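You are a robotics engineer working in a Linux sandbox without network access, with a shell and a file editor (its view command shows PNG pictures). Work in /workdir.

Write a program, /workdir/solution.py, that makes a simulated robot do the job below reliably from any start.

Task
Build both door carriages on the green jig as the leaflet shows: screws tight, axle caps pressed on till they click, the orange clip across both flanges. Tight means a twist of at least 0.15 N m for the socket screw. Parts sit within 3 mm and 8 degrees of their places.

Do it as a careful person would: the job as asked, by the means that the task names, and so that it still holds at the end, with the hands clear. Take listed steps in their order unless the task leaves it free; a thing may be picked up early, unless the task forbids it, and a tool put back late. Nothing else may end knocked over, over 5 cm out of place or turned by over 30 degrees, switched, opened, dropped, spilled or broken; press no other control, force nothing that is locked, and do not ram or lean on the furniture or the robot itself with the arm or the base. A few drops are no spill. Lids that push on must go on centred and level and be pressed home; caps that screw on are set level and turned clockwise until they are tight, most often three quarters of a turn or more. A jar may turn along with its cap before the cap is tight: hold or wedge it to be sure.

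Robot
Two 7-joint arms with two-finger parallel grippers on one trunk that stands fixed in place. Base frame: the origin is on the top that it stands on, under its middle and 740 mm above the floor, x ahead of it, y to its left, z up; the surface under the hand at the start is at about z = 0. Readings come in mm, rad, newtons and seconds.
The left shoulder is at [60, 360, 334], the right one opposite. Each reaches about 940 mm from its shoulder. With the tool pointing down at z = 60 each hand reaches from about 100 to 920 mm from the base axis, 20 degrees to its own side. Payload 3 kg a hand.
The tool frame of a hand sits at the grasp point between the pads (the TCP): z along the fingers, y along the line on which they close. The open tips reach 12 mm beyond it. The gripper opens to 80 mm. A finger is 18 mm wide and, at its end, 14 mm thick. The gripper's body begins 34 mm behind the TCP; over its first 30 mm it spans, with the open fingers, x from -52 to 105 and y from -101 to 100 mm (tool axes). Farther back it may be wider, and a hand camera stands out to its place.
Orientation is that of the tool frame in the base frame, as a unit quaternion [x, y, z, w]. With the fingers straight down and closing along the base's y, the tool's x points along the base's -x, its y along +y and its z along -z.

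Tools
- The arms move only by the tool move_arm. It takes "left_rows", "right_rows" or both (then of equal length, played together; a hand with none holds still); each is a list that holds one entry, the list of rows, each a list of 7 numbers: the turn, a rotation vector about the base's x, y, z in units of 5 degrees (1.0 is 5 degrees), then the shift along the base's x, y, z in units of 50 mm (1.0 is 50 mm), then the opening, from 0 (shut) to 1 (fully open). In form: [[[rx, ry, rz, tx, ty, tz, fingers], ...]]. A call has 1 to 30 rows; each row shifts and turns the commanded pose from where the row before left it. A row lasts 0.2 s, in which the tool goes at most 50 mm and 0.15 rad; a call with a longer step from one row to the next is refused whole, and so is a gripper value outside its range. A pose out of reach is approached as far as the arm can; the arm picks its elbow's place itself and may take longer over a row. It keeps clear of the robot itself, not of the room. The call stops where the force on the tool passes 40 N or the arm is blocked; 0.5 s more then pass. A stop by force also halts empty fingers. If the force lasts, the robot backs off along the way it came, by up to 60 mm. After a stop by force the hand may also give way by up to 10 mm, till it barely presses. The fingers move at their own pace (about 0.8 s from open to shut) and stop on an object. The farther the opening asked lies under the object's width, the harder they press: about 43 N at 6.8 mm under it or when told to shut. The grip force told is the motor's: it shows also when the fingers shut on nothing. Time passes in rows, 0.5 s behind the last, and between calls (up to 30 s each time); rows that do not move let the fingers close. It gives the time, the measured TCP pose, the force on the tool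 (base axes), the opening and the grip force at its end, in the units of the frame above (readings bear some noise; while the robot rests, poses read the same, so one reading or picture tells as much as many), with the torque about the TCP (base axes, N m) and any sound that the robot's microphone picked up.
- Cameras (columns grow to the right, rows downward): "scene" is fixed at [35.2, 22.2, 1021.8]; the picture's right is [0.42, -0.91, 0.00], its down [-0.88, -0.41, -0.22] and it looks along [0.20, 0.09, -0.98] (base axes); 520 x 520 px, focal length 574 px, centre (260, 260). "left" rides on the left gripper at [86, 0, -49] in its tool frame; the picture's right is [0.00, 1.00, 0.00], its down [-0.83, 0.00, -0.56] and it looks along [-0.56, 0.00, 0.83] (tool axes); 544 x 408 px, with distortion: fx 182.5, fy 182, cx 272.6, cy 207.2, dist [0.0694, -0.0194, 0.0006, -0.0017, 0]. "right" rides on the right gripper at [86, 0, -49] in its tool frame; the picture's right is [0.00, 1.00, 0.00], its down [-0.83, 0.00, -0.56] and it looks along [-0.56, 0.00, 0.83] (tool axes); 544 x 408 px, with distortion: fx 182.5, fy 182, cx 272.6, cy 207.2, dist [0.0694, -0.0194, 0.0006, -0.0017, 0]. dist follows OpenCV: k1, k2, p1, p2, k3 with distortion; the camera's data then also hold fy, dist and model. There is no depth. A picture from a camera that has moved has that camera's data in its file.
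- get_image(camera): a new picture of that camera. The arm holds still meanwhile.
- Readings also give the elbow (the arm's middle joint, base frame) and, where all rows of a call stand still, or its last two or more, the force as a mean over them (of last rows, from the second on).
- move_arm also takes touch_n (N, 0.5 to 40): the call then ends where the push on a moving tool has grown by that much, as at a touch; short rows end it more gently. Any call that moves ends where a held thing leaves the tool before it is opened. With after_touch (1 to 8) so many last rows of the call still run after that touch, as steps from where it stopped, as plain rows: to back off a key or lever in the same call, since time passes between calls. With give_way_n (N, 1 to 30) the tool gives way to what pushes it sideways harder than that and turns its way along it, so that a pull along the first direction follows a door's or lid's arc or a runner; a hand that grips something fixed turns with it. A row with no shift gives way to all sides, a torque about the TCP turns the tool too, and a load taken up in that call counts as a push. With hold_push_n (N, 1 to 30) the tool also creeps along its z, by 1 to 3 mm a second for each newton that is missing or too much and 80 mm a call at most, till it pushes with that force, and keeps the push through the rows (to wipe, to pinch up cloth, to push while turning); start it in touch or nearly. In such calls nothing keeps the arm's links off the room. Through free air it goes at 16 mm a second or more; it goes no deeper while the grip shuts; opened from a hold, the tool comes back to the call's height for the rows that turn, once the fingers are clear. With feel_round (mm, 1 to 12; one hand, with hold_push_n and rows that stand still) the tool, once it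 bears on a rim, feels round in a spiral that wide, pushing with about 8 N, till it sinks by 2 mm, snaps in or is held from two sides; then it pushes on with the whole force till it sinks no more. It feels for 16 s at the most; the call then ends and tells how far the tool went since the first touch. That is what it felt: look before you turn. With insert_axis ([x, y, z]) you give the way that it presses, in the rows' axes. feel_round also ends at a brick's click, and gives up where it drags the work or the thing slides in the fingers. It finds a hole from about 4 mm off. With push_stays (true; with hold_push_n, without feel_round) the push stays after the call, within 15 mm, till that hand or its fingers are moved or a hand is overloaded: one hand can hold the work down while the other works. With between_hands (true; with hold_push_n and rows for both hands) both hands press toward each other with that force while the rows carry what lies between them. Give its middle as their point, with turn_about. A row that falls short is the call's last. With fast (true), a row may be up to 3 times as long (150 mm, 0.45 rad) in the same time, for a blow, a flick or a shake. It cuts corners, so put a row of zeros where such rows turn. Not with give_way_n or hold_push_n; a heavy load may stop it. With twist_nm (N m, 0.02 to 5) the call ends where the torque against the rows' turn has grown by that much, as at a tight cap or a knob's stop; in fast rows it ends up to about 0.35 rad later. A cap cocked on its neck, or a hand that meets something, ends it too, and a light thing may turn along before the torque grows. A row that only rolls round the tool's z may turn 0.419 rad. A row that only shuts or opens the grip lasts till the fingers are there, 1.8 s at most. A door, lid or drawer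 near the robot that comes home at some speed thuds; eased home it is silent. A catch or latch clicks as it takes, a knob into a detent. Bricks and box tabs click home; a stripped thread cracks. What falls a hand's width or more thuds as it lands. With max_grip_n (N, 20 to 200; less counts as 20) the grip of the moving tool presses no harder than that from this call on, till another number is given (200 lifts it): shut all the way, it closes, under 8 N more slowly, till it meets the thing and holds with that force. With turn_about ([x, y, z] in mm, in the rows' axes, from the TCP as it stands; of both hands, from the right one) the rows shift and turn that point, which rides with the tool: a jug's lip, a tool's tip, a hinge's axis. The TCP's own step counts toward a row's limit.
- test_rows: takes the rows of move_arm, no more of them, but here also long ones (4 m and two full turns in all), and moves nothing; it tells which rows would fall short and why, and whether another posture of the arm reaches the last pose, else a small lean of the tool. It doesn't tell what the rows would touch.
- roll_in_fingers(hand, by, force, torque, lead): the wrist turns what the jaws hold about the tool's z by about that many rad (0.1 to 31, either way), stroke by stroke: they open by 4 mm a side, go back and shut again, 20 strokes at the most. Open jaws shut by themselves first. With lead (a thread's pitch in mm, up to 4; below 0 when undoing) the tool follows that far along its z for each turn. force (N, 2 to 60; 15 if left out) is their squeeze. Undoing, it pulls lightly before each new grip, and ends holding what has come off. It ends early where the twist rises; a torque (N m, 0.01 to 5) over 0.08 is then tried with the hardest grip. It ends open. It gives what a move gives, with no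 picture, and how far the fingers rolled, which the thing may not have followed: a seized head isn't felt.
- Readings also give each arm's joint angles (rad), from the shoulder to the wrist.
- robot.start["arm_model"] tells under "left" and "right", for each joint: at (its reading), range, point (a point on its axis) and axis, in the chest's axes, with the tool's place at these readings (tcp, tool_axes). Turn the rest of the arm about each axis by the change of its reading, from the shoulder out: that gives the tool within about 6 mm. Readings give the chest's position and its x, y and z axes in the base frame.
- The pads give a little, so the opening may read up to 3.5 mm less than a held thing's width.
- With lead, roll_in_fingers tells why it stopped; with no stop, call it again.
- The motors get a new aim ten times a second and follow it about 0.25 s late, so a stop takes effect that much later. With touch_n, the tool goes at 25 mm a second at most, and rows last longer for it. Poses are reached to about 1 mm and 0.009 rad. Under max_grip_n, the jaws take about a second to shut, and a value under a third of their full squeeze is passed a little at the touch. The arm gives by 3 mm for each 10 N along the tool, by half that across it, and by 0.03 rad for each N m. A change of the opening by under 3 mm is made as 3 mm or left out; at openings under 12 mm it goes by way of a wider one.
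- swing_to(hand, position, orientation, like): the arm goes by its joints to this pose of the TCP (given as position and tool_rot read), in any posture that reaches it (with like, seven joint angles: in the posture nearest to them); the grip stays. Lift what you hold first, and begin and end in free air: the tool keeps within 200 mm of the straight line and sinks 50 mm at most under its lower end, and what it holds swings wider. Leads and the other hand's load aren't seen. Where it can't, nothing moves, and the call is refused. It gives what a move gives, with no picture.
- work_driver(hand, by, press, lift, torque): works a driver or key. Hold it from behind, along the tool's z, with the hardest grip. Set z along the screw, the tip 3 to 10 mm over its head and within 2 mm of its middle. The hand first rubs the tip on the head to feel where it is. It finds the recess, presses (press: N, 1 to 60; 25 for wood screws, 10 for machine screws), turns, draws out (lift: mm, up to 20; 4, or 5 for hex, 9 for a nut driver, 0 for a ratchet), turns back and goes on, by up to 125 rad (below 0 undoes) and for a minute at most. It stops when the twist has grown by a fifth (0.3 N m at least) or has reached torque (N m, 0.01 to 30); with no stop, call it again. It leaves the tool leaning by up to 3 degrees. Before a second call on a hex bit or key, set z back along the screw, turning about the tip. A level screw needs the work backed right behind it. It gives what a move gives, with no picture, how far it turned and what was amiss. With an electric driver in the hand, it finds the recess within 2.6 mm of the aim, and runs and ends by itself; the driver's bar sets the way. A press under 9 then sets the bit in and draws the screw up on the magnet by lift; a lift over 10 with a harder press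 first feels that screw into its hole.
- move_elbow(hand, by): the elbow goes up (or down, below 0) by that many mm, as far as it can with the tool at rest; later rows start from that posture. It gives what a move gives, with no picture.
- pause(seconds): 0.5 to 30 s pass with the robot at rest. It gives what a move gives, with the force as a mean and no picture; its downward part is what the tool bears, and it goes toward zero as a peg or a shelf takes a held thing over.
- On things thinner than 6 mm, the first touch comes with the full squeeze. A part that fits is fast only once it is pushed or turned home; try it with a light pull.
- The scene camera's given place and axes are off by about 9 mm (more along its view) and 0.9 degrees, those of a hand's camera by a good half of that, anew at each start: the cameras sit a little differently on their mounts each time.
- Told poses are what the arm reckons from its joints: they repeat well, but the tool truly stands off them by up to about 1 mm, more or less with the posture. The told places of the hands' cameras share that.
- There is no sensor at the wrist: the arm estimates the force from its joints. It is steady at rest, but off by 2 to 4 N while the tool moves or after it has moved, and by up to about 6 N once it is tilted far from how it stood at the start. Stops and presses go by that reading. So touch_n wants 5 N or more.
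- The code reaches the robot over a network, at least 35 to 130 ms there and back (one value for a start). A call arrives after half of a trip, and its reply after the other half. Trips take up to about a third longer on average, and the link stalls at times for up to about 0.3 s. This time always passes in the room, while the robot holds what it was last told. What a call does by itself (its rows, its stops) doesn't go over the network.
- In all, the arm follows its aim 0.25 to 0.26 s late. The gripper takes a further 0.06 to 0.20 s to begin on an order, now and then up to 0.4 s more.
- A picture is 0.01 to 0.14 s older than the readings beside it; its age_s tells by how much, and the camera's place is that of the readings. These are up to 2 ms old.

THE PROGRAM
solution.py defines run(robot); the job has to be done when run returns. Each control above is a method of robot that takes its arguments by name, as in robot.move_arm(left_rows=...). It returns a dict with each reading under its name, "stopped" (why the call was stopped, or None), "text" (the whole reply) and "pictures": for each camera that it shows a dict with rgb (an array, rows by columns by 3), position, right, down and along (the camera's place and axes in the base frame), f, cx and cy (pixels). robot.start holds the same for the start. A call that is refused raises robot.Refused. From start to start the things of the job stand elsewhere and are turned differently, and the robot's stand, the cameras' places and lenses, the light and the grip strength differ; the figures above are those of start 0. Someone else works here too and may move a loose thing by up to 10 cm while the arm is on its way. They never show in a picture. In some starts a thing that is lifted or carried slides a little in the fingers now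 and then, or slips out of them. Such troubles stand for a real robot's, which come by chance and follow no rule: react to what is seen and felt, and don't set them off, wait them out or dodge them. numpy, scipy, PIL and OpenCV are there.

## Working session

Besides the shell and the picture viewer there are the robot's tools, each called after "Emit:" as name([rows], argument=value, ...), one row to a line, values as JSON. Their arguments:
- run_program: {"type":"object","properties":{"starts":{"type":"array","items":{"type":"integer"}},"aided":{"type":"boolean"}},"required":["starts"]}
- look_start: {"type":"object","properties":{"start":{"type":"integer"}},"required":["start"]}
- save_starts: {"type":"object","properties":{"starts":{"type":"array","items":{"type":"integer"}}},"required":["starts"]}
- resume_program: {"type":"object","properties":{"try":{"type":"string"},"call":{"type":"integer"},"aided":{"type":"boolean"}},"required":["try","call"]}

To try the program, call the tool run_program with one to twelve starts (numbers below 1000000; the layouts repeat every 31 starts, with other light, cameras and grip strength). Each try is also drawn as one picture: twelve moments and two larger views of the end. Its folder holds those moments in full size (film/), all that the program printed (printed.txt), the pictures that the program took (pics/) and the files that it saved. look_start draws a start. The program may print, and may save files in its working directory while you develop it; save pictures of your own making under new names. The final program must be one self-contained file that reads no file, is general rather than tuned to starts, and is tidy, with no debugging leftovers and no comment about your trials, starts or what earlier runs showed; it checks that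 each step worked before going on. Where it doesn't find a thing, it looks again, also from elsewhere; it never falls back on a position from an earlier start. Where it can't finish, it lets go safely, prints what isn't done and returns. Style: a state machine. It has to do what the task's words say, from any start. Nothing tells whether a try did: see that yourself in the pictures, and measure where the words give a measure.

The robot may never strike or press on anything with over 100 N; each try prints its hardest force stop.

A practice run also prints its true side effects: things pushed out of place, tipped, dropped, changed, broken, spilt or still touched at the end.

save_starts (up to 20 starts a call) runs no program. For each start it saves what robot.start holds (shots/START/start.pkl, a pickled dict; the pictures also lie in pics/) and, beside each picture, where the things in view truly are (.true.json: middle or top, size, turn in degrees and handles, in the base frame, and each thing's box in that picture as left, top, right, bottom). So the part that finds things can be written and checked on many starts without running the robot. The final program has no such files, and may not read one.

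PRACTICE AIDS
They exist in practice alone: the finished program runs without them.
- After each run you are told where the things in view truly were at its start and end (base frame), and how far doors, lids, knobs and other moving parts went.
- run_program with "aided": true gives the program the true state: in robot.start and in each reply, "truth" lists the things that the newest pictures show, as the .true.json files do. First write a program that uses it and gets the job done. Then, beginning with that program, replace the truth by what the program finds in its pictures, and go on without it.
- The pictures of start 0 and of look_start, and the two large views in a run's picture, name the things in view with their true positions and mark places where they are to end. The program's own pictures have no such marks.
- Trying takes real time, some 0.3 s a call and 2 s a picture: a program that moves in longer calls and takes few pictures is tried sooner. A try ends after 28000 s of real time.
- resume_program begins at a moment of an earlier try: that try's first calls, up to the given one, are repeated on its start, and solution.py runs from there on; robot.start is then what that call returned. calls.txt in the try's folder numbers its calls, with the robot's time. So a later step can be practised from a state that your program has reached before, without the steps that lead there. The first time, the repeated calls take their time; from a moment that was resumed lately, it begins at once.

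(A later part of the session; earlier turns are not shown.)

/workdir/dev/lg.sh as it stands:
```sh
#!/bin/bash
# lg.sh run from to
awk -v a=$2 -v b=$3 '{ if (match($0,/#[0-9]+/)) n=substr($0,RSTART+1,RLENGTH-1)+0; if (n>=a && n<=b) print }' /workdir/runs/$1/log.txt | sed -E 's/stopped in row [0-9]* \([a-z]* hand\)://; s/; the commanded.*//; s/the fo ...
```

```bash
cd /workdir; cat src/90_job.py; cat dev/spy.py
```

```text
# --------------------------------------------------------------------------------------- state machine

TOUR = [                        # x, y, z, yaw and tilt of the right tool for the survey; the left one mirrors them
    (270, -560, 190, -45, 25), (380, -590, 200, -20, 0), (420, -380, 200, 0, 0), (330, -290, 190, 15, 25),
    (400, -200, 140, -50, 5), (400, -80, 200, 0, 0), (360, -60, 135, 170, 0), (330, -110, 130, 85, 0),
    (160, -100, 190, 65, 25), (290, 50, 180, 110, 20)]
SETTLED = np.array([1.5, 1.5, 0.01, 1e-4, 1e-4, 0.015])    # play of a thing whose place is known well
GRIPPED = np.array([1.0, 0.3, 0.01, 1e-4, 1e-4, 0.01])     # play of a part on the table between shut fingers
STEADY = np.array([0.2, 0.2, 0.2, 0.002, 0.002, 0.003])    # play of a carried part
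SLID = np.array([0.2, 0.2, 5.0, 0.002, 0.002, 0.003])      # the same if it has slid down in the fingers
TWIST = 0.23                    # N m at which a screw counts as tight
MOST_SETBACKS = 14              # for one place


class State(Enum):
    SURVEY = auto()             # calibrate the cameras and find everything
    CHOOSE = auto()             # decide which part to take next, and how
    SEARCH = auto()             # look for a part that is missing
    INSPECT = auto()            # find out how a part lies that has turned up
    SHOVE = auto()              # push a part out of a corner
    APPROACH = auto()           # go above the part and look at it closely
    PICK = auto()               # take it
    STAGE = auto()              # lay it down where it can be taken in a better grip
    CARRY = auto()              # bring it above its place
    FIT = auto()                # lower it by touch and let go
    PRESS = auto()              # push a cap home that was let go before it clicked
    CHECK = auto()              # see that it sits in its place
    TIGHTEN = auto()            # turn a screw till it is tight
    REVIEW = auto()             # look over the finished work
    RECOVER = auto()            # get clear after trouble
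    FINISH = auto()             # take the hands away and report
    END = auto()


def is_near(thing, seat):
    """Whether a located part is at a seat, for all that its turn about its own axis may not show."""
    turn = gap(thing.pose, seat)[1] if thing.kind.period else np.degrees(np.arccos(min(thing.pose[2, 2], 1)))
    return norm(thing.middle - carry(seat, thing.kind.middle)) < 3 and min(turn, abs(turn - thing.kind.period)) < 8


class Job:
    """Each state has a method of its name, which gives the next state or raises Trouble."""

    def __init__(self, robot):
        self.link, self.room = Link(robot), Room()
        self.arms = [Arm(self.link, self.room, side) for side in ('right', 'left')]
        self.planner = Planner(self.room)
        self.places, self.place = [], None
        self.grip, self.direct, self.turn = None, False, 0.0
        self.views = {arm: [] for arm in self.arms}
        self.vetted = set()                     # loose parts that are known to stay within reach
        self.setbacks, self.trouble = Counter(), None
        self.sweeps = 0
        self.clicks = 0                         # heard before the present part was taken

    def step(self, state):
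        try:
            return getattr(self, state.name.lower())()
        except (Trouble, ArithmeticError, LookupError, ValueError, cv2.error) as trouble:
            self.trouble = trouble
            if self.grip:
                self.grip.thing.checked = False
            self.setbacks[self.place] += 1
            return State.FINISH if self.setbacks[self.place] > MOST_SETBACKS else State.RECOVER

    def use(self, arm):
        for self.arm in sorted(self.arms, key=lambda other: other is arm):
            if self.arm is not arm:
                self.arm.park()
        self.room.working = arm

    def survey(self):
        for self.arm in self.arms:
            x, _, z = self.arm.pose[:3, 3]
            if x > 435:
                self.arm.line(shifted(self.arm.pose, [430 - x, 0, max(310 - z, 0)]), 40)
        stray = 25 * self.setbacks[None]
        for arm in self.arms:
            self.use(arm)
            self.views[arm] = []
            for x, y, z, yaw, tilt in TOUR:
                try:
                    arm.travel(tool_frame(x, y * arm.sign, z + stray / 2, yaw * arm.sign + stray, tilt), opening=80)
                except Blocked:
                    continue
                self.views[arm].append(arm.look())
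            if len(self.views[arm]) < 5:
                raise Trouble(f'the {arm.side} camera could not be shown around')
            arm.camera.calibrate(self.views[arm])
        views = [view for arm in self.arms for view in self.views.pop(arm)]
        if not self.room.learn_fixtures(views) and (self.room.jig is None or not self.setbacks[None]):
            raise Trouble('the jig, the leaflet or the key was not found')
        while views:
            self.room.observe(views.pop(0))
        for thing in self.room.loose:
            thing.checked = True
        self.places = lay_out(self.room.jig)
        return State.CHOOSE

    def missing(self):
        """Kinds of which fewer parts are known than are still needed."""
        needed = Counter(place.kind for place in self.places if not place.part)
        return needed - Counter(thing.kind for thing in self.room.loose)

    def choose(self):
        self.place, self.grip = next((place for place in self.places if not place.done), None), None
        if self.place is None:
            return State.REVIEW
        if self.place.part:
            return State.TIGHTEN
        if not all(thing.checked for thing in self.room.loose):
            return State.INSPECT
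        parts = [thing for thing in self.room.loose if thing.kind is self.place.kind]
        if not self.missing():
            self.room.traces, self.sweeps = [], 0
        elif self.room.traces or not parts or not self.sweeps:
            return State.SEARCH
        for thing in [thing for thing in self.room.loose if thing not in self.vetted]:
            on_jig = thing.middle[2] > 15 and self.room.jig.distance(thing.skin).min() < 25
            if on_jig or thing.astray is not None or self.planner.will_be_stranded(thing, self.places):
                self.grip, self.direct = self.planner.fetch([thing], self.place_for(thing.kind))
                self.direct &= thing.kind is self.place.kind
                if self.grip:
                    break
            self.vetted.add(thing)
        else:
            self.grip, self.direct = self.planner.fetch(parts, self.place)
        if self.grip is None:
            for thing in parts:
                thing.checked = False
            raise Trouble(f'no way to take a {self.place.kind.name}')
        return State.APPROACH if self.grip.shove is None else State.SHOVE

    def place_for(self, kind):
        places = [place for place in self.places if place.kind is kind]
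        return next((place for place in places if not place.part), places[-1])

    def search(self):
        room = self.room
        if not room.traces:
            self.sweeps += 1
            if self.sweeps > 3:
                self.trouble = Trouble(f'no {self.place.kind.name} was found')
                return State.FINISH
            shift, room.mirages = (0, 45, -45)[self.sweeps - 1], []
            room.traces = [np.array([x + shift, y, 0.0]) for y in range(-660, 661, 165) for x in (90, 280, 470)]
        spot = min(room.traces, key=lambda trace: norm(trace - self.arm.pose[:3, 3]))
        room.traces = [trace for trace in room.traces if norm(trace - spot) > 30]
        if view := self.look_at(spot, 240):
            room.observe(view)
            for kind in self.missing():
                room.find_clue(view, kind)
        return State.CHOOSE

    def look_at(self, point, distance, unlike=()):
        """A picture of a point by the arm that gets there best; None if neither does."""
        vantage = self.planner.vantage(point, distance, unlike)
        if vantage is None:
            return None
        arm, pose, posture = vantage
        self.use(arm)
        with self.planner.trying(pose):
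            arm.travel(pose, posture, opening=80)
        return arm.look()

    def inspect(self):
        room, place, views = self.room, self.place, []
        clue = next(thing for thing in room.loose if not thing.checked)
        while len(views) < 3 and (view := self.look_at(clue.middle, 130 + 0.6 * clue.kind.radius, views)):
            views.append(view)
        room.loose.remove(clue)
        seen = views and locate(clue.kind, [room.sight(view, clue.kind) for view in views], clue.middle, room.things)
        if not (seen and seen.sound):
            room.mirages.append(clue)
            room.traces.append(clue.middle * [1, 1, 0])
            return State.CHOOSE
        thing = settled(seen.thing)
        if thing.kind is place.kind and is_near(thing, place.seat):
            return self.accept(thing) if thing.kind is not CAP or self.clicked else State.PRESS
        room.loose.append(thing)
        return State.CHOOSE

    def shove(self):
        grip, start = self.grip, self.grip.pose
        self.use(grip.arm)
        with self.planner.trying(grip.hover):
            self.arm.travel(grip.hover, grip.posture, opening=0)
            self.arm.feel(start, 9)
            if gap(self.arm.pose, start)[0] > 2.5:
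                raise Trouble(f'the fingers met something beside the {grip.thing.kind.name}')
            self.arm.feel(shifted(start, grip.shove), 9)
        self.setbacks[self.place] += 1
        grip.thing.pose = shifted(grip.thing.pose, 0.8 * (self.arm.pose - start)[:3, 3])
        grip.thing.checked = False
        self.arm.line(shifted(self.arm.pose, -4 * unit(grip.shove)))
        self.arm.withdraw(40)
        return State.CHOOSE

    def approach(self):
        grip, thing, planned = self.grip, self.grip.thing, self.grip.pose
        self.use(grip.arm)
        with self.planner.trying(grip.hover):
            self.arm.travel(grip.hover, grip.posture, grip.opening)
            view = self.arm.look()
            shown = thing in self.room.observe(view)
            if thing not in self.room.loose:
                return State.CHOOSE
            seen = self.room.refit(thing, view, ON_TOP, rough=(6, 3) if thing.astray is None else ())
            if not (shown or seen.outline > 0.45 and seen.support > 0.3 or thing.astray is not None and seen.support > 0.15):
                raise Trouble(f'the {thing.kind.name} is not where it was')
        thing.pose = seen.thing.pose
        distance, angle = gap(planned, grip.pose)
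        if distance > 3 or angle > 6:
            self.setbacks[self.place] += 0.5
            self.vetted.discard(thing)
            return State.CHOOSE
        return State.PICK

    def pick(self):
        arm, grip, goal, kind = self.arm, self.grip, self.grip.pose, self.grip.thing.kind
        with self.planner.trying(grip.hover):
            arm.settle(backed_off(goal, 24))
            arm.feel(goal, 9)
            if gap(arm.pose, goal)[0] > 2.5:
                raise Trouble(f'the fingers met something on their way to the {kind.name}')
            arm.grip(0)
            if not max(grip.width - 4, 1.5) < arm.opening < grip.width + (1.5 if self.direct else 5):
                raise Trouble(f'the fingers did not close on the {kind.name}')
        across = arm.pose[:3, 1]
        lying = shifted(goal @ grip.held, across * (across @ (arm.pose - goal)[:3, 3]))
        self.room.loose.remove(grip.thing)
        level = np.c_[np.cross(across, UP), across, UP]
        seen = self.room.refit(Thing(kind, lying), arm.look(), GRIPPED, axes=level)
        arm.load = Thing(kind, inverse(arm.pose) @ (seen.thing.pose if seen.support > 0.3 else lying))
        self.clicks = self.link.clicks
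        arm.withdraw(22)
        return State.CARRY if self.direct else State.STAGE

    def measure_load(self, view):
        """Updates how the part sits in the fingers."""
        held = Thing(self.arm.load.kind, view.tool @ self.arm.load.pose)
        steady, slid = self.room.refit(held, view, STEADY), self.room.refit(held, view, SLID, rough=(10, 6, 3))
        if slid.support > max(steady.support + 0.08, 0.25) and gap(slid.thing.pose, held.pose)[0] > 1.3:
            self.arm.load.pose = inverse(view.tool) @ slid.thing.pose

    def stage(self):
        arm, grip = self.arm, self.grip
        self.setbacks[self.place] += 0.5
        self.measure_load(arm.look())
        pose, posture, lying = self.planner.lay_down(grip, self.place_for(arm.load.kind))
        with self.planner.trying(pose):
            arm.travel(backed_off(pose, 25), posture)
        arm.line(backed_off(pose, 12))
        arm.feel(pose, 6, step=2)
        lying.doubt, lying.checked = 3, grip.thing.checked and grip.thing.astray is None
        self.room.loose.append(lying)
        arm.grip(loosened(grip.width) + 6)
        arm.withdraw(40)
        return State.CHOOSE

    def over_seat(self, height):
        """The tool pose that holds the part so far above its seat."""
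        return shifted(self.place.seat @ frame(yaw=self.turn) @ inverse(self.arm.load.pose), height * UP)

    def above_seat(self):
        """How far the part still is above its seat."""
        return (self.arm.pose - self.over_seat(0))[2, 3]

    def line_up(self):
        """Measures the part and what is to carry it in one picture, and sets the one right over the other."""
        view = self.arm.look()
        self.measure_load(view)
        for carrier in {carrier for carrier, _ in self.place.anchors}:
            seen = self.room.refit(carrier.part, view, SETTLED)
            if seen.support > 0.3:
                carrier.part.pose = seen.thing.pose
        self.arm.settle(self.over_seat(self.place.entry + 4), 12)

    def carry(self):
        arm = self.arm
        cost, self.turn, posture = self.planner.seating(arm, arm.load, self.grip.width, self.place, -2)
        if not np.isfinite(cost):
            return State.STAGE
        with self.planner.trying(self.over_seat(self.place.hover)):
            arm.travel(self.over_seat(self.place.hover), posture)
        self.line_up()
        return State.FIT

    def fit(self):
        arm, place = self.arm, self.place
        try:
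            self.line_up()
            if place.kind is CAP:
                self.snap_on()
            else:
                self.set_down()
            arm.grip(loosened(self.grip.width))
        except Dropped:
            arm.grip(loosened(self.grip.width))
        arm.withdraw(40, 10)
        return State.CHECK

    def lower(self, height, force, step):
        self.arm.feel(shifted(self.arm.pose, (height - self.above_seat()) * UP), force, step)

    @property
    def clicked(self):
        return self.link.clicks > self.clicks

    def set_down(self):
        place = self.place
        for _ in range(2):
            self.lower(place.drop - 1, 7, 2)
            if self.above_seat() < place.drop + 3:
                break
            self.arm.feel_round(4, 8)
        if self.above_seat() > place.drop + 3:
            raise Trouble(f'the {place.name} did not go down')
        if place.kind is CLIP:
            self.lower(-4, 12, 1)

    def snap_on(self):
        self.lower(0, 7, 2)
        if not self.clicked:
            self.arm.feel_round(4, 25)
        if not self.clicked and self.above_seat() < 3:
            self.lower(-7, 28, 1)
        if not self.clicked:
            raise Trouble(f'the {self.place.name} did not click')

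    def press(self):
        arm, pose, posture = self.planner.thumb(self.place.seat @ frame(z=11.7))
        self.use(arm)
        arm.travel(shifted(pose, 35 * UP), posture, opening=13)
        arm.grip(0)
        arm.settle(shifted(pose, 12 * UP))
        arm.feel(shifted(pose, -8 * UP), 30, 1.5)
        arm.withdraw(40)
        arm.grip(40)
        if not self.clicked:
            self.room.traces.append(self.place.seat[:3, 3])
            raise Trouble(f'the {self.place.name} did not click')
        return State.CHECK

    def seated(self, thing, view):
        """The thing as the view shows it if it sits at that pose, else None."""
        seen = self.room.refit(thing, view, SETTLED)
        return seen.thing if seen.support > 0.2 and gap(seen.thing.pose, thing.pose)[0] < 2.8 else None

    def confirm(self, thing):
        """Like seated, by a look from where the hand is and, if need be, by one from another side."""
        view = self.arm.look()
        found = self.seated(thing, view)
        if not found and (view := self.look_at(thing.middle, 130, [view])):
            found = self.seated(thing, view)
        return found

    def check(self):
        place = self.place
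        if place.kind is CAP and not self.clicked and self.confirm(Thing(CAP, shifted(place.seat, 2 * UP))):
            return State.PRESS
        part = self.confirm(Thing(place.kind, place.seat)) if place.kind is not CAP or self.clicked else None
        if not part:
            self.room.traces.append(place.seat[:3, 3])
            raise Trouble(f'the {place.name} does not sit in its place')
        return self.accept(part)

    def accept(self, part):
        self.place.part, self.place.done = part, part.kind is not SCREW
        self.room.fitted.append(part)
        return State.CHOOSE

    def tighten(self):
        place, block = self.place, self.place.anchors[0][0].part
        arm, pose, posture = self.planner.wrench(place.seat, block.pose)
        self.use(arm)
        arm.travel(shifted(pose, 35 * UP), posture, opening=19)
        seen = self.room.refit(place.part, arm.look(), SETTLED)
        pose[:2, 3] = (seen.thing.pose if seen.support > 0.3 else place.seat)[:2, 3]
        start = pose @ frame(yaw=-STROKE / 2)
        arm.settle(shifted(start, 14 * UP))
        arm.feel(start, 9)
        stops = 0
        for stroke in range(34):
            if gap(arm.pose, start)[0] > 2.5:
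                raise Trouble('the fingers did not get down around the screw')
            arm.grip(0)
            if not 9 < arm.opening < 14:
                raise Trouble('the fingers did not close on the screw')
            stops = stops + 1 if arm.roll(STROKE, twist_nm=TWIST if stroke < 24 else 0.17) else 0
            arm.grip(19)
            if stops == 3:
                break
            arm.roll(-np.degrees(turn_between(start, arm.pose) @ start[:3, 2]))
            if gap(arm.pose, start)[0] > 1:
                arm.line(start)
        arm.line(shifted(arm.pose, 35 * UP), rests=1)
        sunk = Thing(SCREW, shifted(place.seat, -4 * UP))
        seen = self.room.refit(sunk, arm.look(), SETTLED)
        if stops < 3:
            raise Trouble(f'the {place.name} did not get tight')
        place.part.pose, place.done = sunk.pose, True
        return State.CHOOSE

    def review(self):
        doubtful, views = self.places, {carriage: [] for carriage in self.places[:2]}
        for carriage in self.places[:2] * 2:
            if doubtful and (view := self.look_at(carriage.part.middle, 150, views[carriage])):
                views[carriage].append(view)
                doubtful = [place for place in doubtful if not self.seated(place.part, view)]
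        if not doubtful:
            return State.FINISH
        for place in doubtful:
            place.done = False
        self.trouble = Trouble('not seen in place at the end')
        if any(place.kind not in (CAP, CLIP) for place in doubtful):
            return State.FINISH
        for place in doubtful:
            self.room.fitted.remove(place.part)
            self.room.traces.append(place.part.middle)
            place.part = None
        raise self.trouble

    def recover(self):
        arm = self.arm
        if not arm.load and arm.order == 0:
            arm.grip(max(arm.opening + 7, 20))
        if arm.pose[2, 3] < 90:
            with suppress(Blocked):
                arm.withdraw(50)
        if not self.places:
            return State.SURVEY
        return State.STAGE if arm.load else State.CHOOSE

    def finish(self):
        undone = [place.name for place in self.places if not place.done] if self.places else ['everything']
        print(f'Not done: {", ".join(undone)} ({self.trouble}).' if undone else 'Both carriages are built.')
        with suppress(Trouble):
            if self.recover() is State.STAGE:
                self.stage()
        for arm in sorted(self.arms, key=lambda arm: arm is not self.arm):
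            with suppress(Trouble):
                arm.park()
        return State.END


def run(robot):
    job, state = Job(robot), State.SURVEY
    while state is not State.END:
        state = job.step(state)


# ---- development spy (not part of the final program)
import pickle, time, os, sys, traceback
LOGF = open('log.txt', 'w', buffering=1); REC = []; CTX = {'state': None, 'job': None, 'truth': []}
def say(*a): print(*a, file=LOGF)
def r1(v): return np.round(np.array(v, float), 1).tolist()
NAMES = {'bracket': 'roller bracket', 'block': 'anti-jump block', 'wheel': 'door wheel', 'clip': 'pair clip', 'cap': 'axle cap', 'screw': 'socket screw', 'jig': 'jig'}
def true_of(th):
    c = [t for t in CTX['truth'] if t['name'] == NAMES.get(th.kind.name)]
    if not c: return ''
    t = min(c, key=lambda t: norm(np.array(t['centre']) - th.middle))
    return f"TRUE d={r1(np.array(t['centre']) - th.middle)} yaw={t['yaw']} tilt={t['tilt']}"
_call = Link.call
def call(s, control, **k):
    t = time.time()
    try: r = _call(s, control, **k)
    except Blocked as e: say('      REFUSED', e); raise
    if control == 'get_image': CTX['img'] = r; return r
    if control == 'test_rows':
        CTX['n'] = CTX.get('n', 0) + 1; say(f"      #{CTX['n']} test", r['text'][:400].replace('\n', ' | ')); return r
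    side = k.get('hand') or ('left' if 'left_rows' in k else 'right'); rows = k.get(side + '_rows', [[]])[0]
    o = {a: b for a, b in k.items() if not a.endswith('_rows') and a not in ('hand', 'like', 'orientation', 'position', 'insert_axis')}
    extra = [l[:150] for l in r['text'].split('\n') if not l.startswith(('left', 'right', 'chest', 'clock', 'stops so', 'hardest press'))]
    CTX['n'] = CTX.get('n', 0) + 1
    say(f"      #{CTX['n']} {r['clock']:.1f} {control[:5]} {side[0]} n={len(rows)} {o or ''} at {r[side + '_position']} F{r[side + '_wrist_force']} op {r[side + '_opening']} {extra or ''}")
    CTX['text'] = r['text']
    return r
Link.call = call
def look(s):
    o = s.link.call('get_image', camera=s.side); CTX['truth'] = o.get('truth', []); CTX['n'] = CTX.get('n', 0) + 1
    others = np.vstack([arm.balls(arm.joints) for arm in s.room.arms if arm is not s])
    v = View(s.camera, o['pictures'][s.side], s.told, s.opening, others); j = CTX['job']
    REC.append(dict(n=CTX['n'], state=CTX['state'], side=s.side, told=s.told, opening=s.opening, others=others, truth=CTX['truth'], pic={a: b for a, b in o['pictures'][s.side].items() if a != 'rgb'},
        png=cv2.imencode('.png', np.asarray(o['pictures'][s.side]['rgb']))[1], place=j.place and j.place.name, load=s.load and (s.load.kind.name, s.load.pose.copy()), joints=[a.joints for a in j.arms],
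        loose=[(t.kind.name, t.pose.copy(), t.doubt, t.checked, t.astray) for t in j.room.loose], fitted=[(p.name, p.part.pose.copy()) for p in j.places if p.part], jig=j.room.jig and j.room.jig.pose.copy()))
    say(f"      #{CTX['n']} look {s.side[0]} [{len(REC) - 1}]")
    return v
Arm.look = look
_refit = Room.refit
def refit(s, thing, view, play, *a, **k):
    seen = _refit(s, thing, view, play, *a, **k); nm = [n for n, v in globals().items() if v is play]
    say(f"    refit {thing.kind.name} {nm} moved {r1(seen.thing.middle - thing.middle)} turn {r1(np.degrees(turn_between(thing.pose, seen.thing.pose)))} sup {seen.support:.2f} out {seen.outline:.2f} shown {seen.shown:.2f} -> {r1(seen.thing.middle)} {heading(seen.thing.pose):.1f}", true_of(seen.thing))
    return seen
Room.refit = refit
_locate = locate
def locate(kind, *a):
    seen = _locate(kind, *a); t = seen.thing
    say(f"    locate {kind.name} {r1(t.middle)} tilt {np.degrees(np.arccos(t.pose[2, 2].clip(-1, 1))):.0f} out {seen.outline:.2f} sup {seen.support:.2f} shown {seen.shown:.2f}", true_of(t)); return seen
_step = Job.step
def step(s, state):
    CTX['state'], CTX['job'] = state.name, s; t = time.process_time(); old = s.trouble
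    say(f"== {state.name} {s.place and s.place.name} #{CTX.get('n', 0)}")
    new = _step(s, state)
    if s.trouble is not old and not isinstance(s.trouble, Trouble): print(''.join(traceback.format_exception(s.trouble))[-600:])
    if s.trouble is not old: say('  !! TROUBLE', s.trouble); CTX.setdefault('troubles', []).append(f"#{CTX['n']} {state.name} {s.place and s.place.kind.name}: {str(s.trouble)[:70]}")
    if state is State.SURVEY: say('  loose', [(t.kind.name, r1(t.middle), round(float(t.doubt), 1)) for t in s.room.loose], 'missing', {k.name: n for k, n in s.missing().items()})
    if state is State.CHOOSE and new in (State.APPROACH, State.SHOVE):
        g = s.grip; say(f"  grip {g.thing.kind.name} {r1(g.thing.middle)} {g.arm.side} direct={s.direct} yaw {heading(g.pose @ frame(pitch=180)):.0f} tilt {np.degrees(np.arcsin(g.pose[2, 0])):.0f} shove {g.shove is not None and r1(g.shove)} astray {g.thing.astray is not None} at {r1(g.local[:3, 3])} w {g.width} op {g.opening} cost {g.cost:.1f} cpu {time.process_time() - t:.1f}")
    CTX.setdefault('count', Counter())[state.name] += 1
    return new
Job.step = step
_run = run
def run(robot):
    t = time.time()
    try: _run(robot)
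    except Exception: say(traceback.format_exc()); print(traceback.format_exc()[-700:])
    j = CTX['job']
    pickle.dump(dict(rec=REC, start={k: v for k, v in robot.start.items() if k != 'pictures'}, cams={a.side: a.camera.__dict__ for a in j.arms}, fixtures=[(t.kind.name, t.pose) for t in j.room.fixtures]), open('rec.pkl', 'wb'))
    c = CTX.get('count', Counter())
    print(f"clock {j.link.readings['clock']:.0f} real {time.time() - t:.0f} cpu {time.process_time():.0f} calls {CTX['n']} stage {c['STAGE']} search {c['SEARCH']} inspect {c['INSPECT']} shove {c['SHOVE']} approach {c['APPROACH']}")
    for x in CTX.get('troubles', [])[:8]: print(x)
def restore(robot, name, n):
    """a Job as it stood at the look numbered n of an earlier run"""
    d = pickle.load(open(f'/workdir/runs/{name}/rec.pkl', 'rb')); r = [x for x in d['rec'] if x['n'] <= n][-1]
    nxt = [x for x in d['rec'] if x['n'] > n and x['state'] != 'SURVEY']
    if r['state'] in ('SURVEY', 'CHECK', 'TIGHTEN'): r = dict(nxt[0], side=r['side'], load=None)
    for k in ('arm_model',): robot.start[k] = d['start'][k]
    KINDS = {k.name: k for k in (BRACKET, BLOCK, SCREW, WHEEL, CAP, CLIP, JIG, TABS, KEY, HOLDER, LEAFLET, STAND, WALL)}
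    j = Job(robot); room = j.room; CTX['job'] = j; CTX['n'] = n
    for a in j.arms:
        a.camera.__dict__.update(d['cams'][a.side])
        if a.side == r['side']: j.arm = room.working = a
    room.fixtures = [Thing(KINDS[k], P) for k, P in d['fixtures']]; room.jig = Thing(JIG, r['jig']); room.loose = [Thing(KINDS[k[0]], *k[1:]) for k in r['loose']]
    j.places = lay_out(room.jig)
    for p in j.places:
        if p.name in dict(r['fitted']):
            p.part = Thing(p.kind, dict(r['fitted'])[p.name]); room.fitted.append(p.part); p.done = p.kind is not SCREW or p.part.pose[2, 3] < 20
    j.place = next((p for p in j.places if not p.done), None)
    return j
def drive(j, state, until=lambda j, s: False):
    while state is not State.END and not until(j, state): state = j.step(state)
    return state
```

```bash
cd /workdir; ls runs | tail -12; grep -n "TROUBLE\|force on the tool\|passed" runs/032_start11/log.txt | cut -c1-260 | head -20; grep -h " test " runs/032_start*/log.txt | cut -c1-330 | head -8
```

```text
031_start34
031_start36
031_start37
031_start38
031_start40
031_start41
032_start11
032_start2
032_start3
032_start4
032_start7
032_start8
82:      #71 142.3 move_ r n=7 {'touch_n': 6} at [162.0, -79.4, 15.0] F[1.9, -3.1, 0.5] op 12.0 ["stopped in row 7 (right hand): the force on the tool changed by as much as was asked; the commanded pose now lies on the row's line, as far along as t"]
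141:      #107 189.3 move_ r n=8 {'touch_n': 7} at [285.4, -44.0, 47.6] F[2.1, -3.2, -3.3] op 3.8 ["stopped in row 6 (right hand): the force on the tool changed by as much as was asked; the commanded pose now lies on the row's line, as far along as t"]
177:      #127 217.8 move_ r n=8 {'touch_n': 7} at [285.9, -193.4, 48.3] F[1.6, -2.6, -2.1] op 3.8 ["stopped in row 4 (right hand): the force on the tool changed by as much as was asked; the commanded pose now lies on the row's line, as far along as t"]
213:      #147 245.4 move_ r n=6 {'touch_n': 7} at [323.4, -45.6, 39.5] F[1.8, -1.2, 3.0] op 21.4 ["stopped in row 6 (right hand): the force on the tool changed by as much as was asked; the commanded pose now lies on the row's line, as far along as t"]
275:      #184 306.2 move_ r n=6 {'touch_n': 7} at [336.7, -194.2, 46.0] F[2.1, -2.5, 0.3] op 21.6 ["stopped in row 4 (right hand): the force on the tool changed by as much as was asked; the commanded pose now lies on the row's line, as far along as t"]
276:      #185 307.9 move_ r n=3 {'hold_push_n': 8, 'feel_round': 4} at [336.7, -194.7, 39.0] F[1.0, -1.5, 2.9] op 21.6 ['stopped in row 3 (right hand): the force on the tool passed its limit at 40 N (the readings are from after the stop); the commanded pose i
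362:      #250 396.0 move_ r n=1  at [309.7, -45.3, 53.1] F[1.7, -3.5, -0.3] op 10.6 ['stopped in row 1 (right hand): the force on the tool passed its limit at 40 N (the readings are from after the stop); the commanded pose is now the me']
483:      #347 527.2 move_ r n=9 {'touch_n': 7} at [319.7, -193.5, 51.3] F[0.8, -2.1, 2.7] op 11.8 ["stopped in row 9 (right hand): the force on the tool changed by as much as was asked; the commanded pose now lies on the row's line, as far along as t"]
781:      #548 823.4 move_ l n=6 {'touch_n': 7} at [331.8, -7.2, 51.8] F[-0.5, -0.5, 3.9] op 14.6 ["stopped in row 6 (left hand): the force on the tool changed by as much as was asked; the commanded pose now lies on the row's line, as far along as th"]
820:      #571 853.7 move_ l n=6 {'touch_n': 7} at [331.9, -80.3, 57.9] F[-1.4, 1.2, 2.0] op 14.9 ["stopped in row 5 (left hand): the force on the tool changed by as much as was asked; the commanded pose now lies on the row's line, as far along as th"]
892:      #616 929.7 move_ r n=7 {'touch_n': 6} at [193.0, -220.1, 16.7] F[2.1, 0.3, 0.2] op 14.6 ["stopped in row 7 (right hand): the force on the tool changed by as much as was asked; the commanded pose now lies on the row's line, as far along as t"]
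973:      #661 997.9 move_ l n=5 {'touch_n': 12} at [284.5, -119.1, 49.7] F[-1.2, -2.1, 2.6] op 13.4 ["stopped in row 5 (left hand): the force on the tool changed by as much as was asked; the commanded pose now lies on the row's line, as far along as th"]
      #50 test every row is in reach
      #74 test right hand would fall short: row 1 (row 1: the arm would meet the robot's body; short by 13.0 mm and 0.087 rad; no clear posture reaches the last pose from here; it does with the tool turned by [-0.209, 0.0, 0.14] rad about the base axes)
      #75 test right hand would fall short: row 1 (row 1: the arm would meet the robot's body; short by 4.0 mm and 0.035 rad; no clear posture reaches the last pose from here; it does with the tool turned by [-0.209, -0.052, 0.157] rad about the base axes)
      #76 test right hand would fall short: row 1 (row 1: the arm would meet the robot's body; short by 10.0 mm and 0.087 rad; no clear posture reaches the last pose from here; it does with the tool turned by [-0.192, -0.105, 0.157] rad about the base axes)
      #77 test every row is in reach
      #48 test every row is in reach
      #65 test every row is in reach
      #81 test every row is in reach
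```

```bash
cd /workdir; for s in 2 3 4 11; do echo == $s; grep -n "TROUBLE" runs/032_start$s/log.txt; done; cat runs/032_start11/printed.txt; grep -n "40 N\|stopped" runs/032_start11/log.txt | grep -v "by as much as was asked\|by the amount asked" | cut -c1-330
```

```text
== 2
901:  !! TROUBLE the fingers met something on their way to the cap
== 3
626:  !! TROUBLE the part left the fingers
== 4
131:  !! TROUBLE the part left the fingers
644:  !! TROUBLE the right arm fell short
== 11
Both carriages are built.
clock 1012 real 1291 cpu 45 calls 669 stage 6 search 0 inspect 0 shove 0 approach 23
142:      #108 194.3 move_ r n=3 {'hold_push_n': 8, 'feel_round': 4} at [284.6, -44.9, 38.6] F[4.1, -1.5, -2.9] op 3.8 ['the right tool went since the first touch: [-0.8, -0.8, 0.0]', 'stopped in row 3 (right hand): it sank and bears again, or is held from two sides; the commanded pose is now the measured one']
178:      #128 221.5 move_ r n=3 {'hold_push_n': 8, 'feel_round': 4} at [284.7, -194.2, 38.8] F[0.4, -3.2, -3.5] op 3.8 ['the right tool went since the first touch: [-0.8, -0.5, -9.2]', 'stopped in row 3 (right hand): it sank and bears again, or is held from two sides; the commanded pose is now the measured one']
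276:      #185 307.9 move_ r n=3 {'hold_push_n': 8, 'feel_round': 4} at [336.7, -194.7, 39.0] F[1.0, -1.5, 2.9] op 21.6 ['stopped in row 3 (right hand): the force on the tool passed its limit at 40 N (the readings are from after the stop); the commanded pose is now the me']
362:      #250 396.0 move_ r n=1  at [309.7, -45.3, 53.1] F[1.7, -3.5, -0.3] op 10.6 ['stopped in row 1 (right hand): the force on the tool passed its limit at 40 N (the readings are from after the stop); the commanded pose is now the me']
782:      #549 827.0 move_ l n=3 {'hold_push_n': 25, 'feel_round': 4} at [332.0, -6.4, 50.7] F[-1.4, -1.6, 0.7] op 14.6 ['the left tool went since the first touch: [-0.1, 0.9, -1.0]', 'heard: snap', 'stopped in row 3 (left hand): it sank and bears again, or is held from two sides; the commanded pose is now the measured one']
821:      #572 857.1 move_ l n=3 {'hold_push_n': 25, 'feel_round': 4} at [331.3, -80.3, 51.1] F[-1.5, 0.3, 2.4] op 14.9 ['the left tool went since the first touch: [-0.8, 0.0, -6.6]', 'heard: snap', 'stopped in row 3 (left hand): it sank and bears again, or is held from two sides; the commanded pose is now the measured one']
861:      #596 894.5 move_ l n=3 {'hold_push_n': 25, 'feel_round': 4} at [331.4, -160.0, 52.2] F[-2.9, 1.5, 3.9] op 14.9 ['the left tool went since the first touch: [0.0, -0.3, -1.0]', 'heard: snap', 'stopped in row 3 (left hand): it sank and bears again, or is held from two sides; the commanded pose is now the measured one']
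934:      #640 969.1 move_ l n=3 {'hold_push_n': 25, 'feel_round': 4} at [332.0, -231.4, 50.5] F[-2.1, -0.8, 1.6] op 14.6 ['the left tool went since the first touch: [0.1, 0.3, -1.2]', 'heard: snap', 'stopped in row 3 (left hand): it sank and bears again, or is held from two sides; the commanded pose is now the measured one']
```

```bash
cd /workdir; dev/lg.sh 032_start11 100 112; echo ...; dev/lg.sh 032_start11 170 190; echo ...; dev/lg.sh 032_start11 232 262
```

```text
 #100 179.5 r n=3  at [406.4,219.4,42.6] F[1.5,-1.4,-4] op 3.8 
== CARRY left bracket #100
 #101 183.6 r n=16  at [285.2,-44.2,78.1] F[2,-3,-2.4] op 3.8 
 #102 look r [28]
 refit bracket ['STEADY'] moved [0.1,0.1,0.1] turn [0,0,0.1] sup 0.69 out 0.64 shown 0.77 -> [315.9,-44.6,70.4] -89.9 TRUE d=[1.1,-0.4,0.6] yaw=-90.0 tilt=0
 refit bracket ['SLID'] moved [0.1,0.1,0.2] turn [0,0,0.1] sup 0.69 out 0.64 shown 0.77 -> [315.9,-44.6,70.5] -89.9 TRUE d=[1.1,-0.4,0.5] yaw=-90.0 tilt=0
 refit jig ['SETTLED'] moved [-0.1,0,0] turn [0,0,0] sup 0.43 out 0.50 shown 0.55 -> [314.9,-119.6,13.4] -90.0 
 #103 185.2 r n=4  at [284.9,-43.6,52.6] F[1.6,-2.6,-1.8] op 3.8 
 #104 186.3 r n=2  at [285,-43.6,52.7] F[1.6,-2.5,-1.8] op 3.8 
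== FIT left bracket #104
 #105 look r [29]
 refit bracket ['STEADY'] moved [0.2,0.1,0.2] turn [0,0,0.1] sup 0.72 out 0.69 shown 0.77 -> [315.9,-43.8,45.2] -89.9 TRUE d=[1.1,-0.2,-0.2] yaw=-90.0 tilt=0
 refit bracket ['SLID'] moved [0.1,0.1,0.2] turn [0,0,0.1] sup 0.72 out 0.69 shown 0.77 -> [315.9,-43.8,45.2] -89.9 TRUE d=[1.1,-0.2,-0.2] yaw=-90.0 tilt=0
 refit jig ['SETTLED'] moved [-0.2,0.4,0] turn [0,0,-0.1] sup 0.64 out 0.39 shown 0.54 -> [314.7,-119.1,13.4] -90.1 
 #106 187.5 r n=2  at [285,-43.7,52.7] F[-0.3,-4.1,-2.5] op 3.8 
 #107 189.3 r n=8 {'touch_n': 7} at [285.4,-44,47.6] F[2.1,-3.2,-3.3] op 3.8 [" TOUCH
 #108 194.3 r n=3 {'hold_push_n': 8,'feel_round': 4} at [284.6,-44.9,38.6] F[4.1,-1.5,-2.9] op 3.8 ['the right tool went since the first touch: [-0.8,-0.8,0]',' it sank and bears again,or is held from
 #109 195.3 r n=1 {'touch_n': 7} at [284.6,-44.9,38.6] F[3.5,-3.1,-0.6] op 3.8 
 #110 196.4 r n=1  at [284.6,-44.7,37.6] F[2.4,-2,0.9] op 13.0 
 #111 198.0 r n=5  at [284.2,-45.5,77.3] F[0.5,-3.1,0.3] op 13.0 
== CHECK left bracket #111
 #112 look r [30]
 refit bracket ['SETTLED'] moved [-0.5,-1,0] turn [0,0,0.1] sup 0.74 out 0.79 shown 0.91 -> [315.3,-45.1,31] -90.0 TRUE d=[0.7,0.1,0] yaw=-90.0 tilt=0
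== CHOOSE left bracket #112
 grip bracket [172.6,68.8,13] right direct=True yaw 74 tilt 11 shove False astray False at [-0.8,-31.5,20.5] w 4 op 19.0 cost 3.0 cpu 0.1
== APPROACH right bracket #112
...
 #170 look r [44]
 refit block ['ON_TOP'] moved [0,0,0] turn [0,0,0] sup 0.79 out 0.92 shown 1.00 -> [169.3,20.6,11] 119.9 TRUE d=[0.7,0.4,0] yaw=120.0 tilt=0
== PICK block on the right bracket #170
 #171 285.9 r n=3  at [158.9,14.1,40] F[1.9,-4,-1.2] op 37.4 
 #172 286.9 r n=2  at [157.5,14.4,40.1] F[0.9,-3.6,-1.1] op 37.4 
 #173 288.9 r n=7 {'touch_n': 9} at [157.4,14.4,16.6] F[0.8,-3.1,0.1] op 37.4 
 #174 290.1 r n=1  at [158.1,14.2,16.6] F[1.1,-3.1,-0.3] op 21.6 
 #175 look r [45]
 refit block ['GRIPPED'] moved [-0.1,0.2,0] turn [0,0,0.3] sup 0.69 out 0.91 shown 0.77 -> [169.2,20.7,11] 120.1 TRUE d=[0.8,0.3,0] yaw=120.0 tilt=0
 #176 291.6 r n=3  at [158.4,13.4,38.4] F[3.7,-2.3,-0.6] op 21.6 
== CARRY block on the right bracket #176
 #177 298.3 r n=28  at [313.4,-119.9,78.3] F[0.8,-0.6,-0.7] op 21.6 
 #178 300.9 r n=10  at [337.1,-194,74.9] F[0.7,-2.4,1.9] op 21.6 
 #179 look r [46]
 refit block ['STEADY'] moved [0,0.3,-0.1] turn [0,0,-0.1] sup 0.71 out 0.91 shown 0.77 -> [322.9,-193.9,69] -89.9 TRUE d=[1.1,-0.1,0] yaw=-90.0 tilt=0
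 refit block ['SLID'] moved [0,0.3,-0.2] turn [0,0,-0.1] sup 0.71 out 0.92 shown 0.77 -> [322.9,-193.9,68.9] -89.9 TRUE d=[1.1,-0.1,0.1] yaw=-90.0 tilt=0
 refit bracket ['SETTLED'] moved [-0.1,-0.1,0] turn [0,0,0] sup 0.65 out 0.56 shown 1.00 -> [315.7,-194.5,31] -90.1 TRUE d=[0.3,-0.5,0] yaw=-90.0 tilt=0
 #180 302.6 r n=4  at [336.5,-194.5,48.1] F[0.7,-2.4,0.4] op 21.6 
== FIT block on the right bracket #180
 #181 look r [47]
 refit block ['STEADY'] moved [0,0.3,-0.1] turn [0,0,-0.1] sup 0.71 out 0.91 shown 0.77 -> [322.5,-194.1,42.3] -90.4 TRUE d=[0.5,0.1,-0.3] yaw=-91.0 tilt=0
 refit block ['SLID'] moved [0,0.3,-0.2] turn [0,0,-0.1] sup 0.70 out 0.91 shown 0.77 -> [322.6,-194.1,42.2] -90.4 TRUE d=[0.4,0.1,-0.2] yaw=-91.0 tilt=0
 refit bracket ['SETTLED'] moved [0.2,-0.2,0] turn [0,0,-0.2] sup 0.63 out 0.39 shown 0.92 -> [315.9,-194.7,31] -90.3 TRUE d=[0.1,-0.3,0] yaw=-90.0 tilt=0
 #182 303.8 r n=2  at [337.5,-194.6,49] F[-0.1,-2.2,1.2] op 21.6 
 #183 304.8 r n=2  at [336.6,-194.4,49.2] F[-0.2,-1.9,1.3] op 21.6 
 #184 306.2 r n=6 {'touch_n': 7} at [336.7,-194.2,46] F[2.1,-2.5,0.3] op 21.6 [" TOUCH
 #185 307.9 r n=3 {'hold_push_n': 8,'feel_round': 4} at [336.7,-194.7,39] F[1,-1.5,2.9] op 21.6 [' the force on the tool passed its limit at 40 N (the readings are from after the stop)
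 #186 308.7 r n=1 {'touch_n': 7} at [336.7,-194.7,39] F[0.5,-1.3,6.5] op 21.6 
 #187 310.7 r n=1  at [336.6,-194.7,39] F[1.5,-0.9,1.6] op 28.6 
 #188 312.3 r n=5  at [336.6,-194.8,77.2] F[3.1,-1.4,0.4] op 28.6 
== CHECK block on the right bracket #188
 #189 look r [48]
 refit block ['SETTLED'] moved [-0.1,0.2,0] turn [0,0,0.2] sup 0.78 out 0.91 shown 1.00 -> [322.9,-194.5,33] -90.1 TRUE d=[0.1,-0.5,0] yaw=-90.0 tilt=0
== CHOOSE block on the right bracket #189
 grip screw [149.1,-79.5,5.4] right direct=True yaw 0 tilt 45 shove False astray False at [24.4,0,16.5] w 13 op 28.0 cost 1.0 cpu 0.1
== APPROACH screw in the block on the left bracket #189
 #190 315.6 r n=12  at [181.9,-79.5,67.4] F[-0.1,-1.5,2.5] op 28.6 
...
 #232 373.3 r n=3  at [310.2,-44.5,52.2] F[1.9,-2.9,0.8] op 18.7 
 #233 374.3 r n=1  at [310.2,-44.5,52.2] F[1.5,-2.3,0.9] op 11.5 
 #234 376.1 r n=4 {'twist_nm': 0.23} at [310.4,-44.6,51.9] F[0.4,-0.8,1.2] op 11.5 
 #235 377.6 r n=1  at [310.4,-44.7,51.9] F[0.9,-1.1,0.9] op 18.5 
 #236 379.1 r n=4  at [310.2,-44.5,51.4] F[0.7,-3,0.7] op 18.5 
 #237 379.9 r n=1  at [310.2,-44.6,52.8] F[0.8,-1.4,0.4] op 18.5 
 #238 381.1 r n=1  at [310.2,-44.4,52.8] F[2.1,-1.3,0.4] op 11.8 
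 #239 382.6 r n=4 {'twist_nm': 0.23} at [310.2,-44.8,52.5] F[0.5,-4.2,0.5] op 11.8 
 #240 383.6 r n=1  at [310.3,-44.9,52.5] F[1.1,-3.5,-0.3] op 18.7 
 #241 385.0 r n=4  at [309.8,-44.6,52.8] F[2.8,-3.6,-0.8] op 18.7 
 #242 386.1 r n=1  at [309.8,-44.8,52.7] F[2.5,-3.5,-0.4] op 12.0 
 #243 387.5 r n=4 {'twist_nm': 0.23} at [310.1,-44.8,52.4] F[0.7,-1.7,1.7] op 12.0 
 #244 388.5 r n=1  at [310.1,-44.8,52.4] F[1.1,-1.2,1.3] op 19.2 
 #245 389.9 r n=4  at [310,-45.1,52.7] F[2.7,-2.2,1.7] op 19.2 
 #246 391.0 r n=1  at [310.3,-44.4,52.5] F[2.3,-1.9,1.8] op 12.0 
 #247 392.5 r n=4 {'twist_nm': 0.23} at [310.2,-45.5,52.5] F[-1.3,-4.7,1.2] op 12.0 
 #248 393.6 r n=1  at [310.2,-45.5,52.5] F[-0.9,-4.3,0.5] op 19.0 
 #249 395.0 r n=4  at [309.7,-45.1,53] F[1.1,-3,-0.4] op 19.0 
 #250 396.0 r n=1  at [309.7,-45.3,53.1] F[1.7,-3.5,-0.3] op 10.6 [' the force on the tool passed its limit at 40 N (the readings are from after the stop)
 #251 397.8 r n=4 {'twist_nm': 0.23} at [309.9,-45.3,52.8] F[0.9,-0.6,1.2] op 10.6 
 #252 399.3 r n=1  at [309.9,-45.3,52.8] F[0.5,-1.6,0.9] op 18.5 
 #253 401.2 r n=4  at [310,-45.2,53.3] F[0.9,-2.9,0.2] op 18.5 
 #254 402.2 r n=1  at [309.9,-45.1,53.3] F[0.9,-3,-0.3] op 10.6 
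 #255 404.0 r n=4 {'twist_nm': 0.23} at [310,-45.4,53] F[2.1,-1.5,-0.7] op 10.6 
 #256 405.6 r n=1  at [310,-45.4,53] F[2.3,-1.5,-1] op 18.5 
 #257 407.0 r n=4  at [309.8,-45.2,53.3] F[4.1,-2.5,0.9] op 18.5 
 #258 408.2 r n=1  at [309.8,-45.4,53.3] F[4.4,-3.3,1.4] op 10.6 
 #259 410.1 r n=4 {'twist_nm': 0.23} at [309.9,-45.5,53] F[2.1,-2.7,3.1] op 10.6 
 #260 411.1 r n=1  at [309.9,-45.6,52.9] F[2,-3.3,2.6] op 18.5 
 #261 412.5 r n=4  at [309.6,-45.1,52.9] F[1.4,-2.8,2] op 18.5 
 #262 413.6 r n=1  at [309.6,-45.3,52.9] F[1.5,-3.1,2.6] op 10.6 
```

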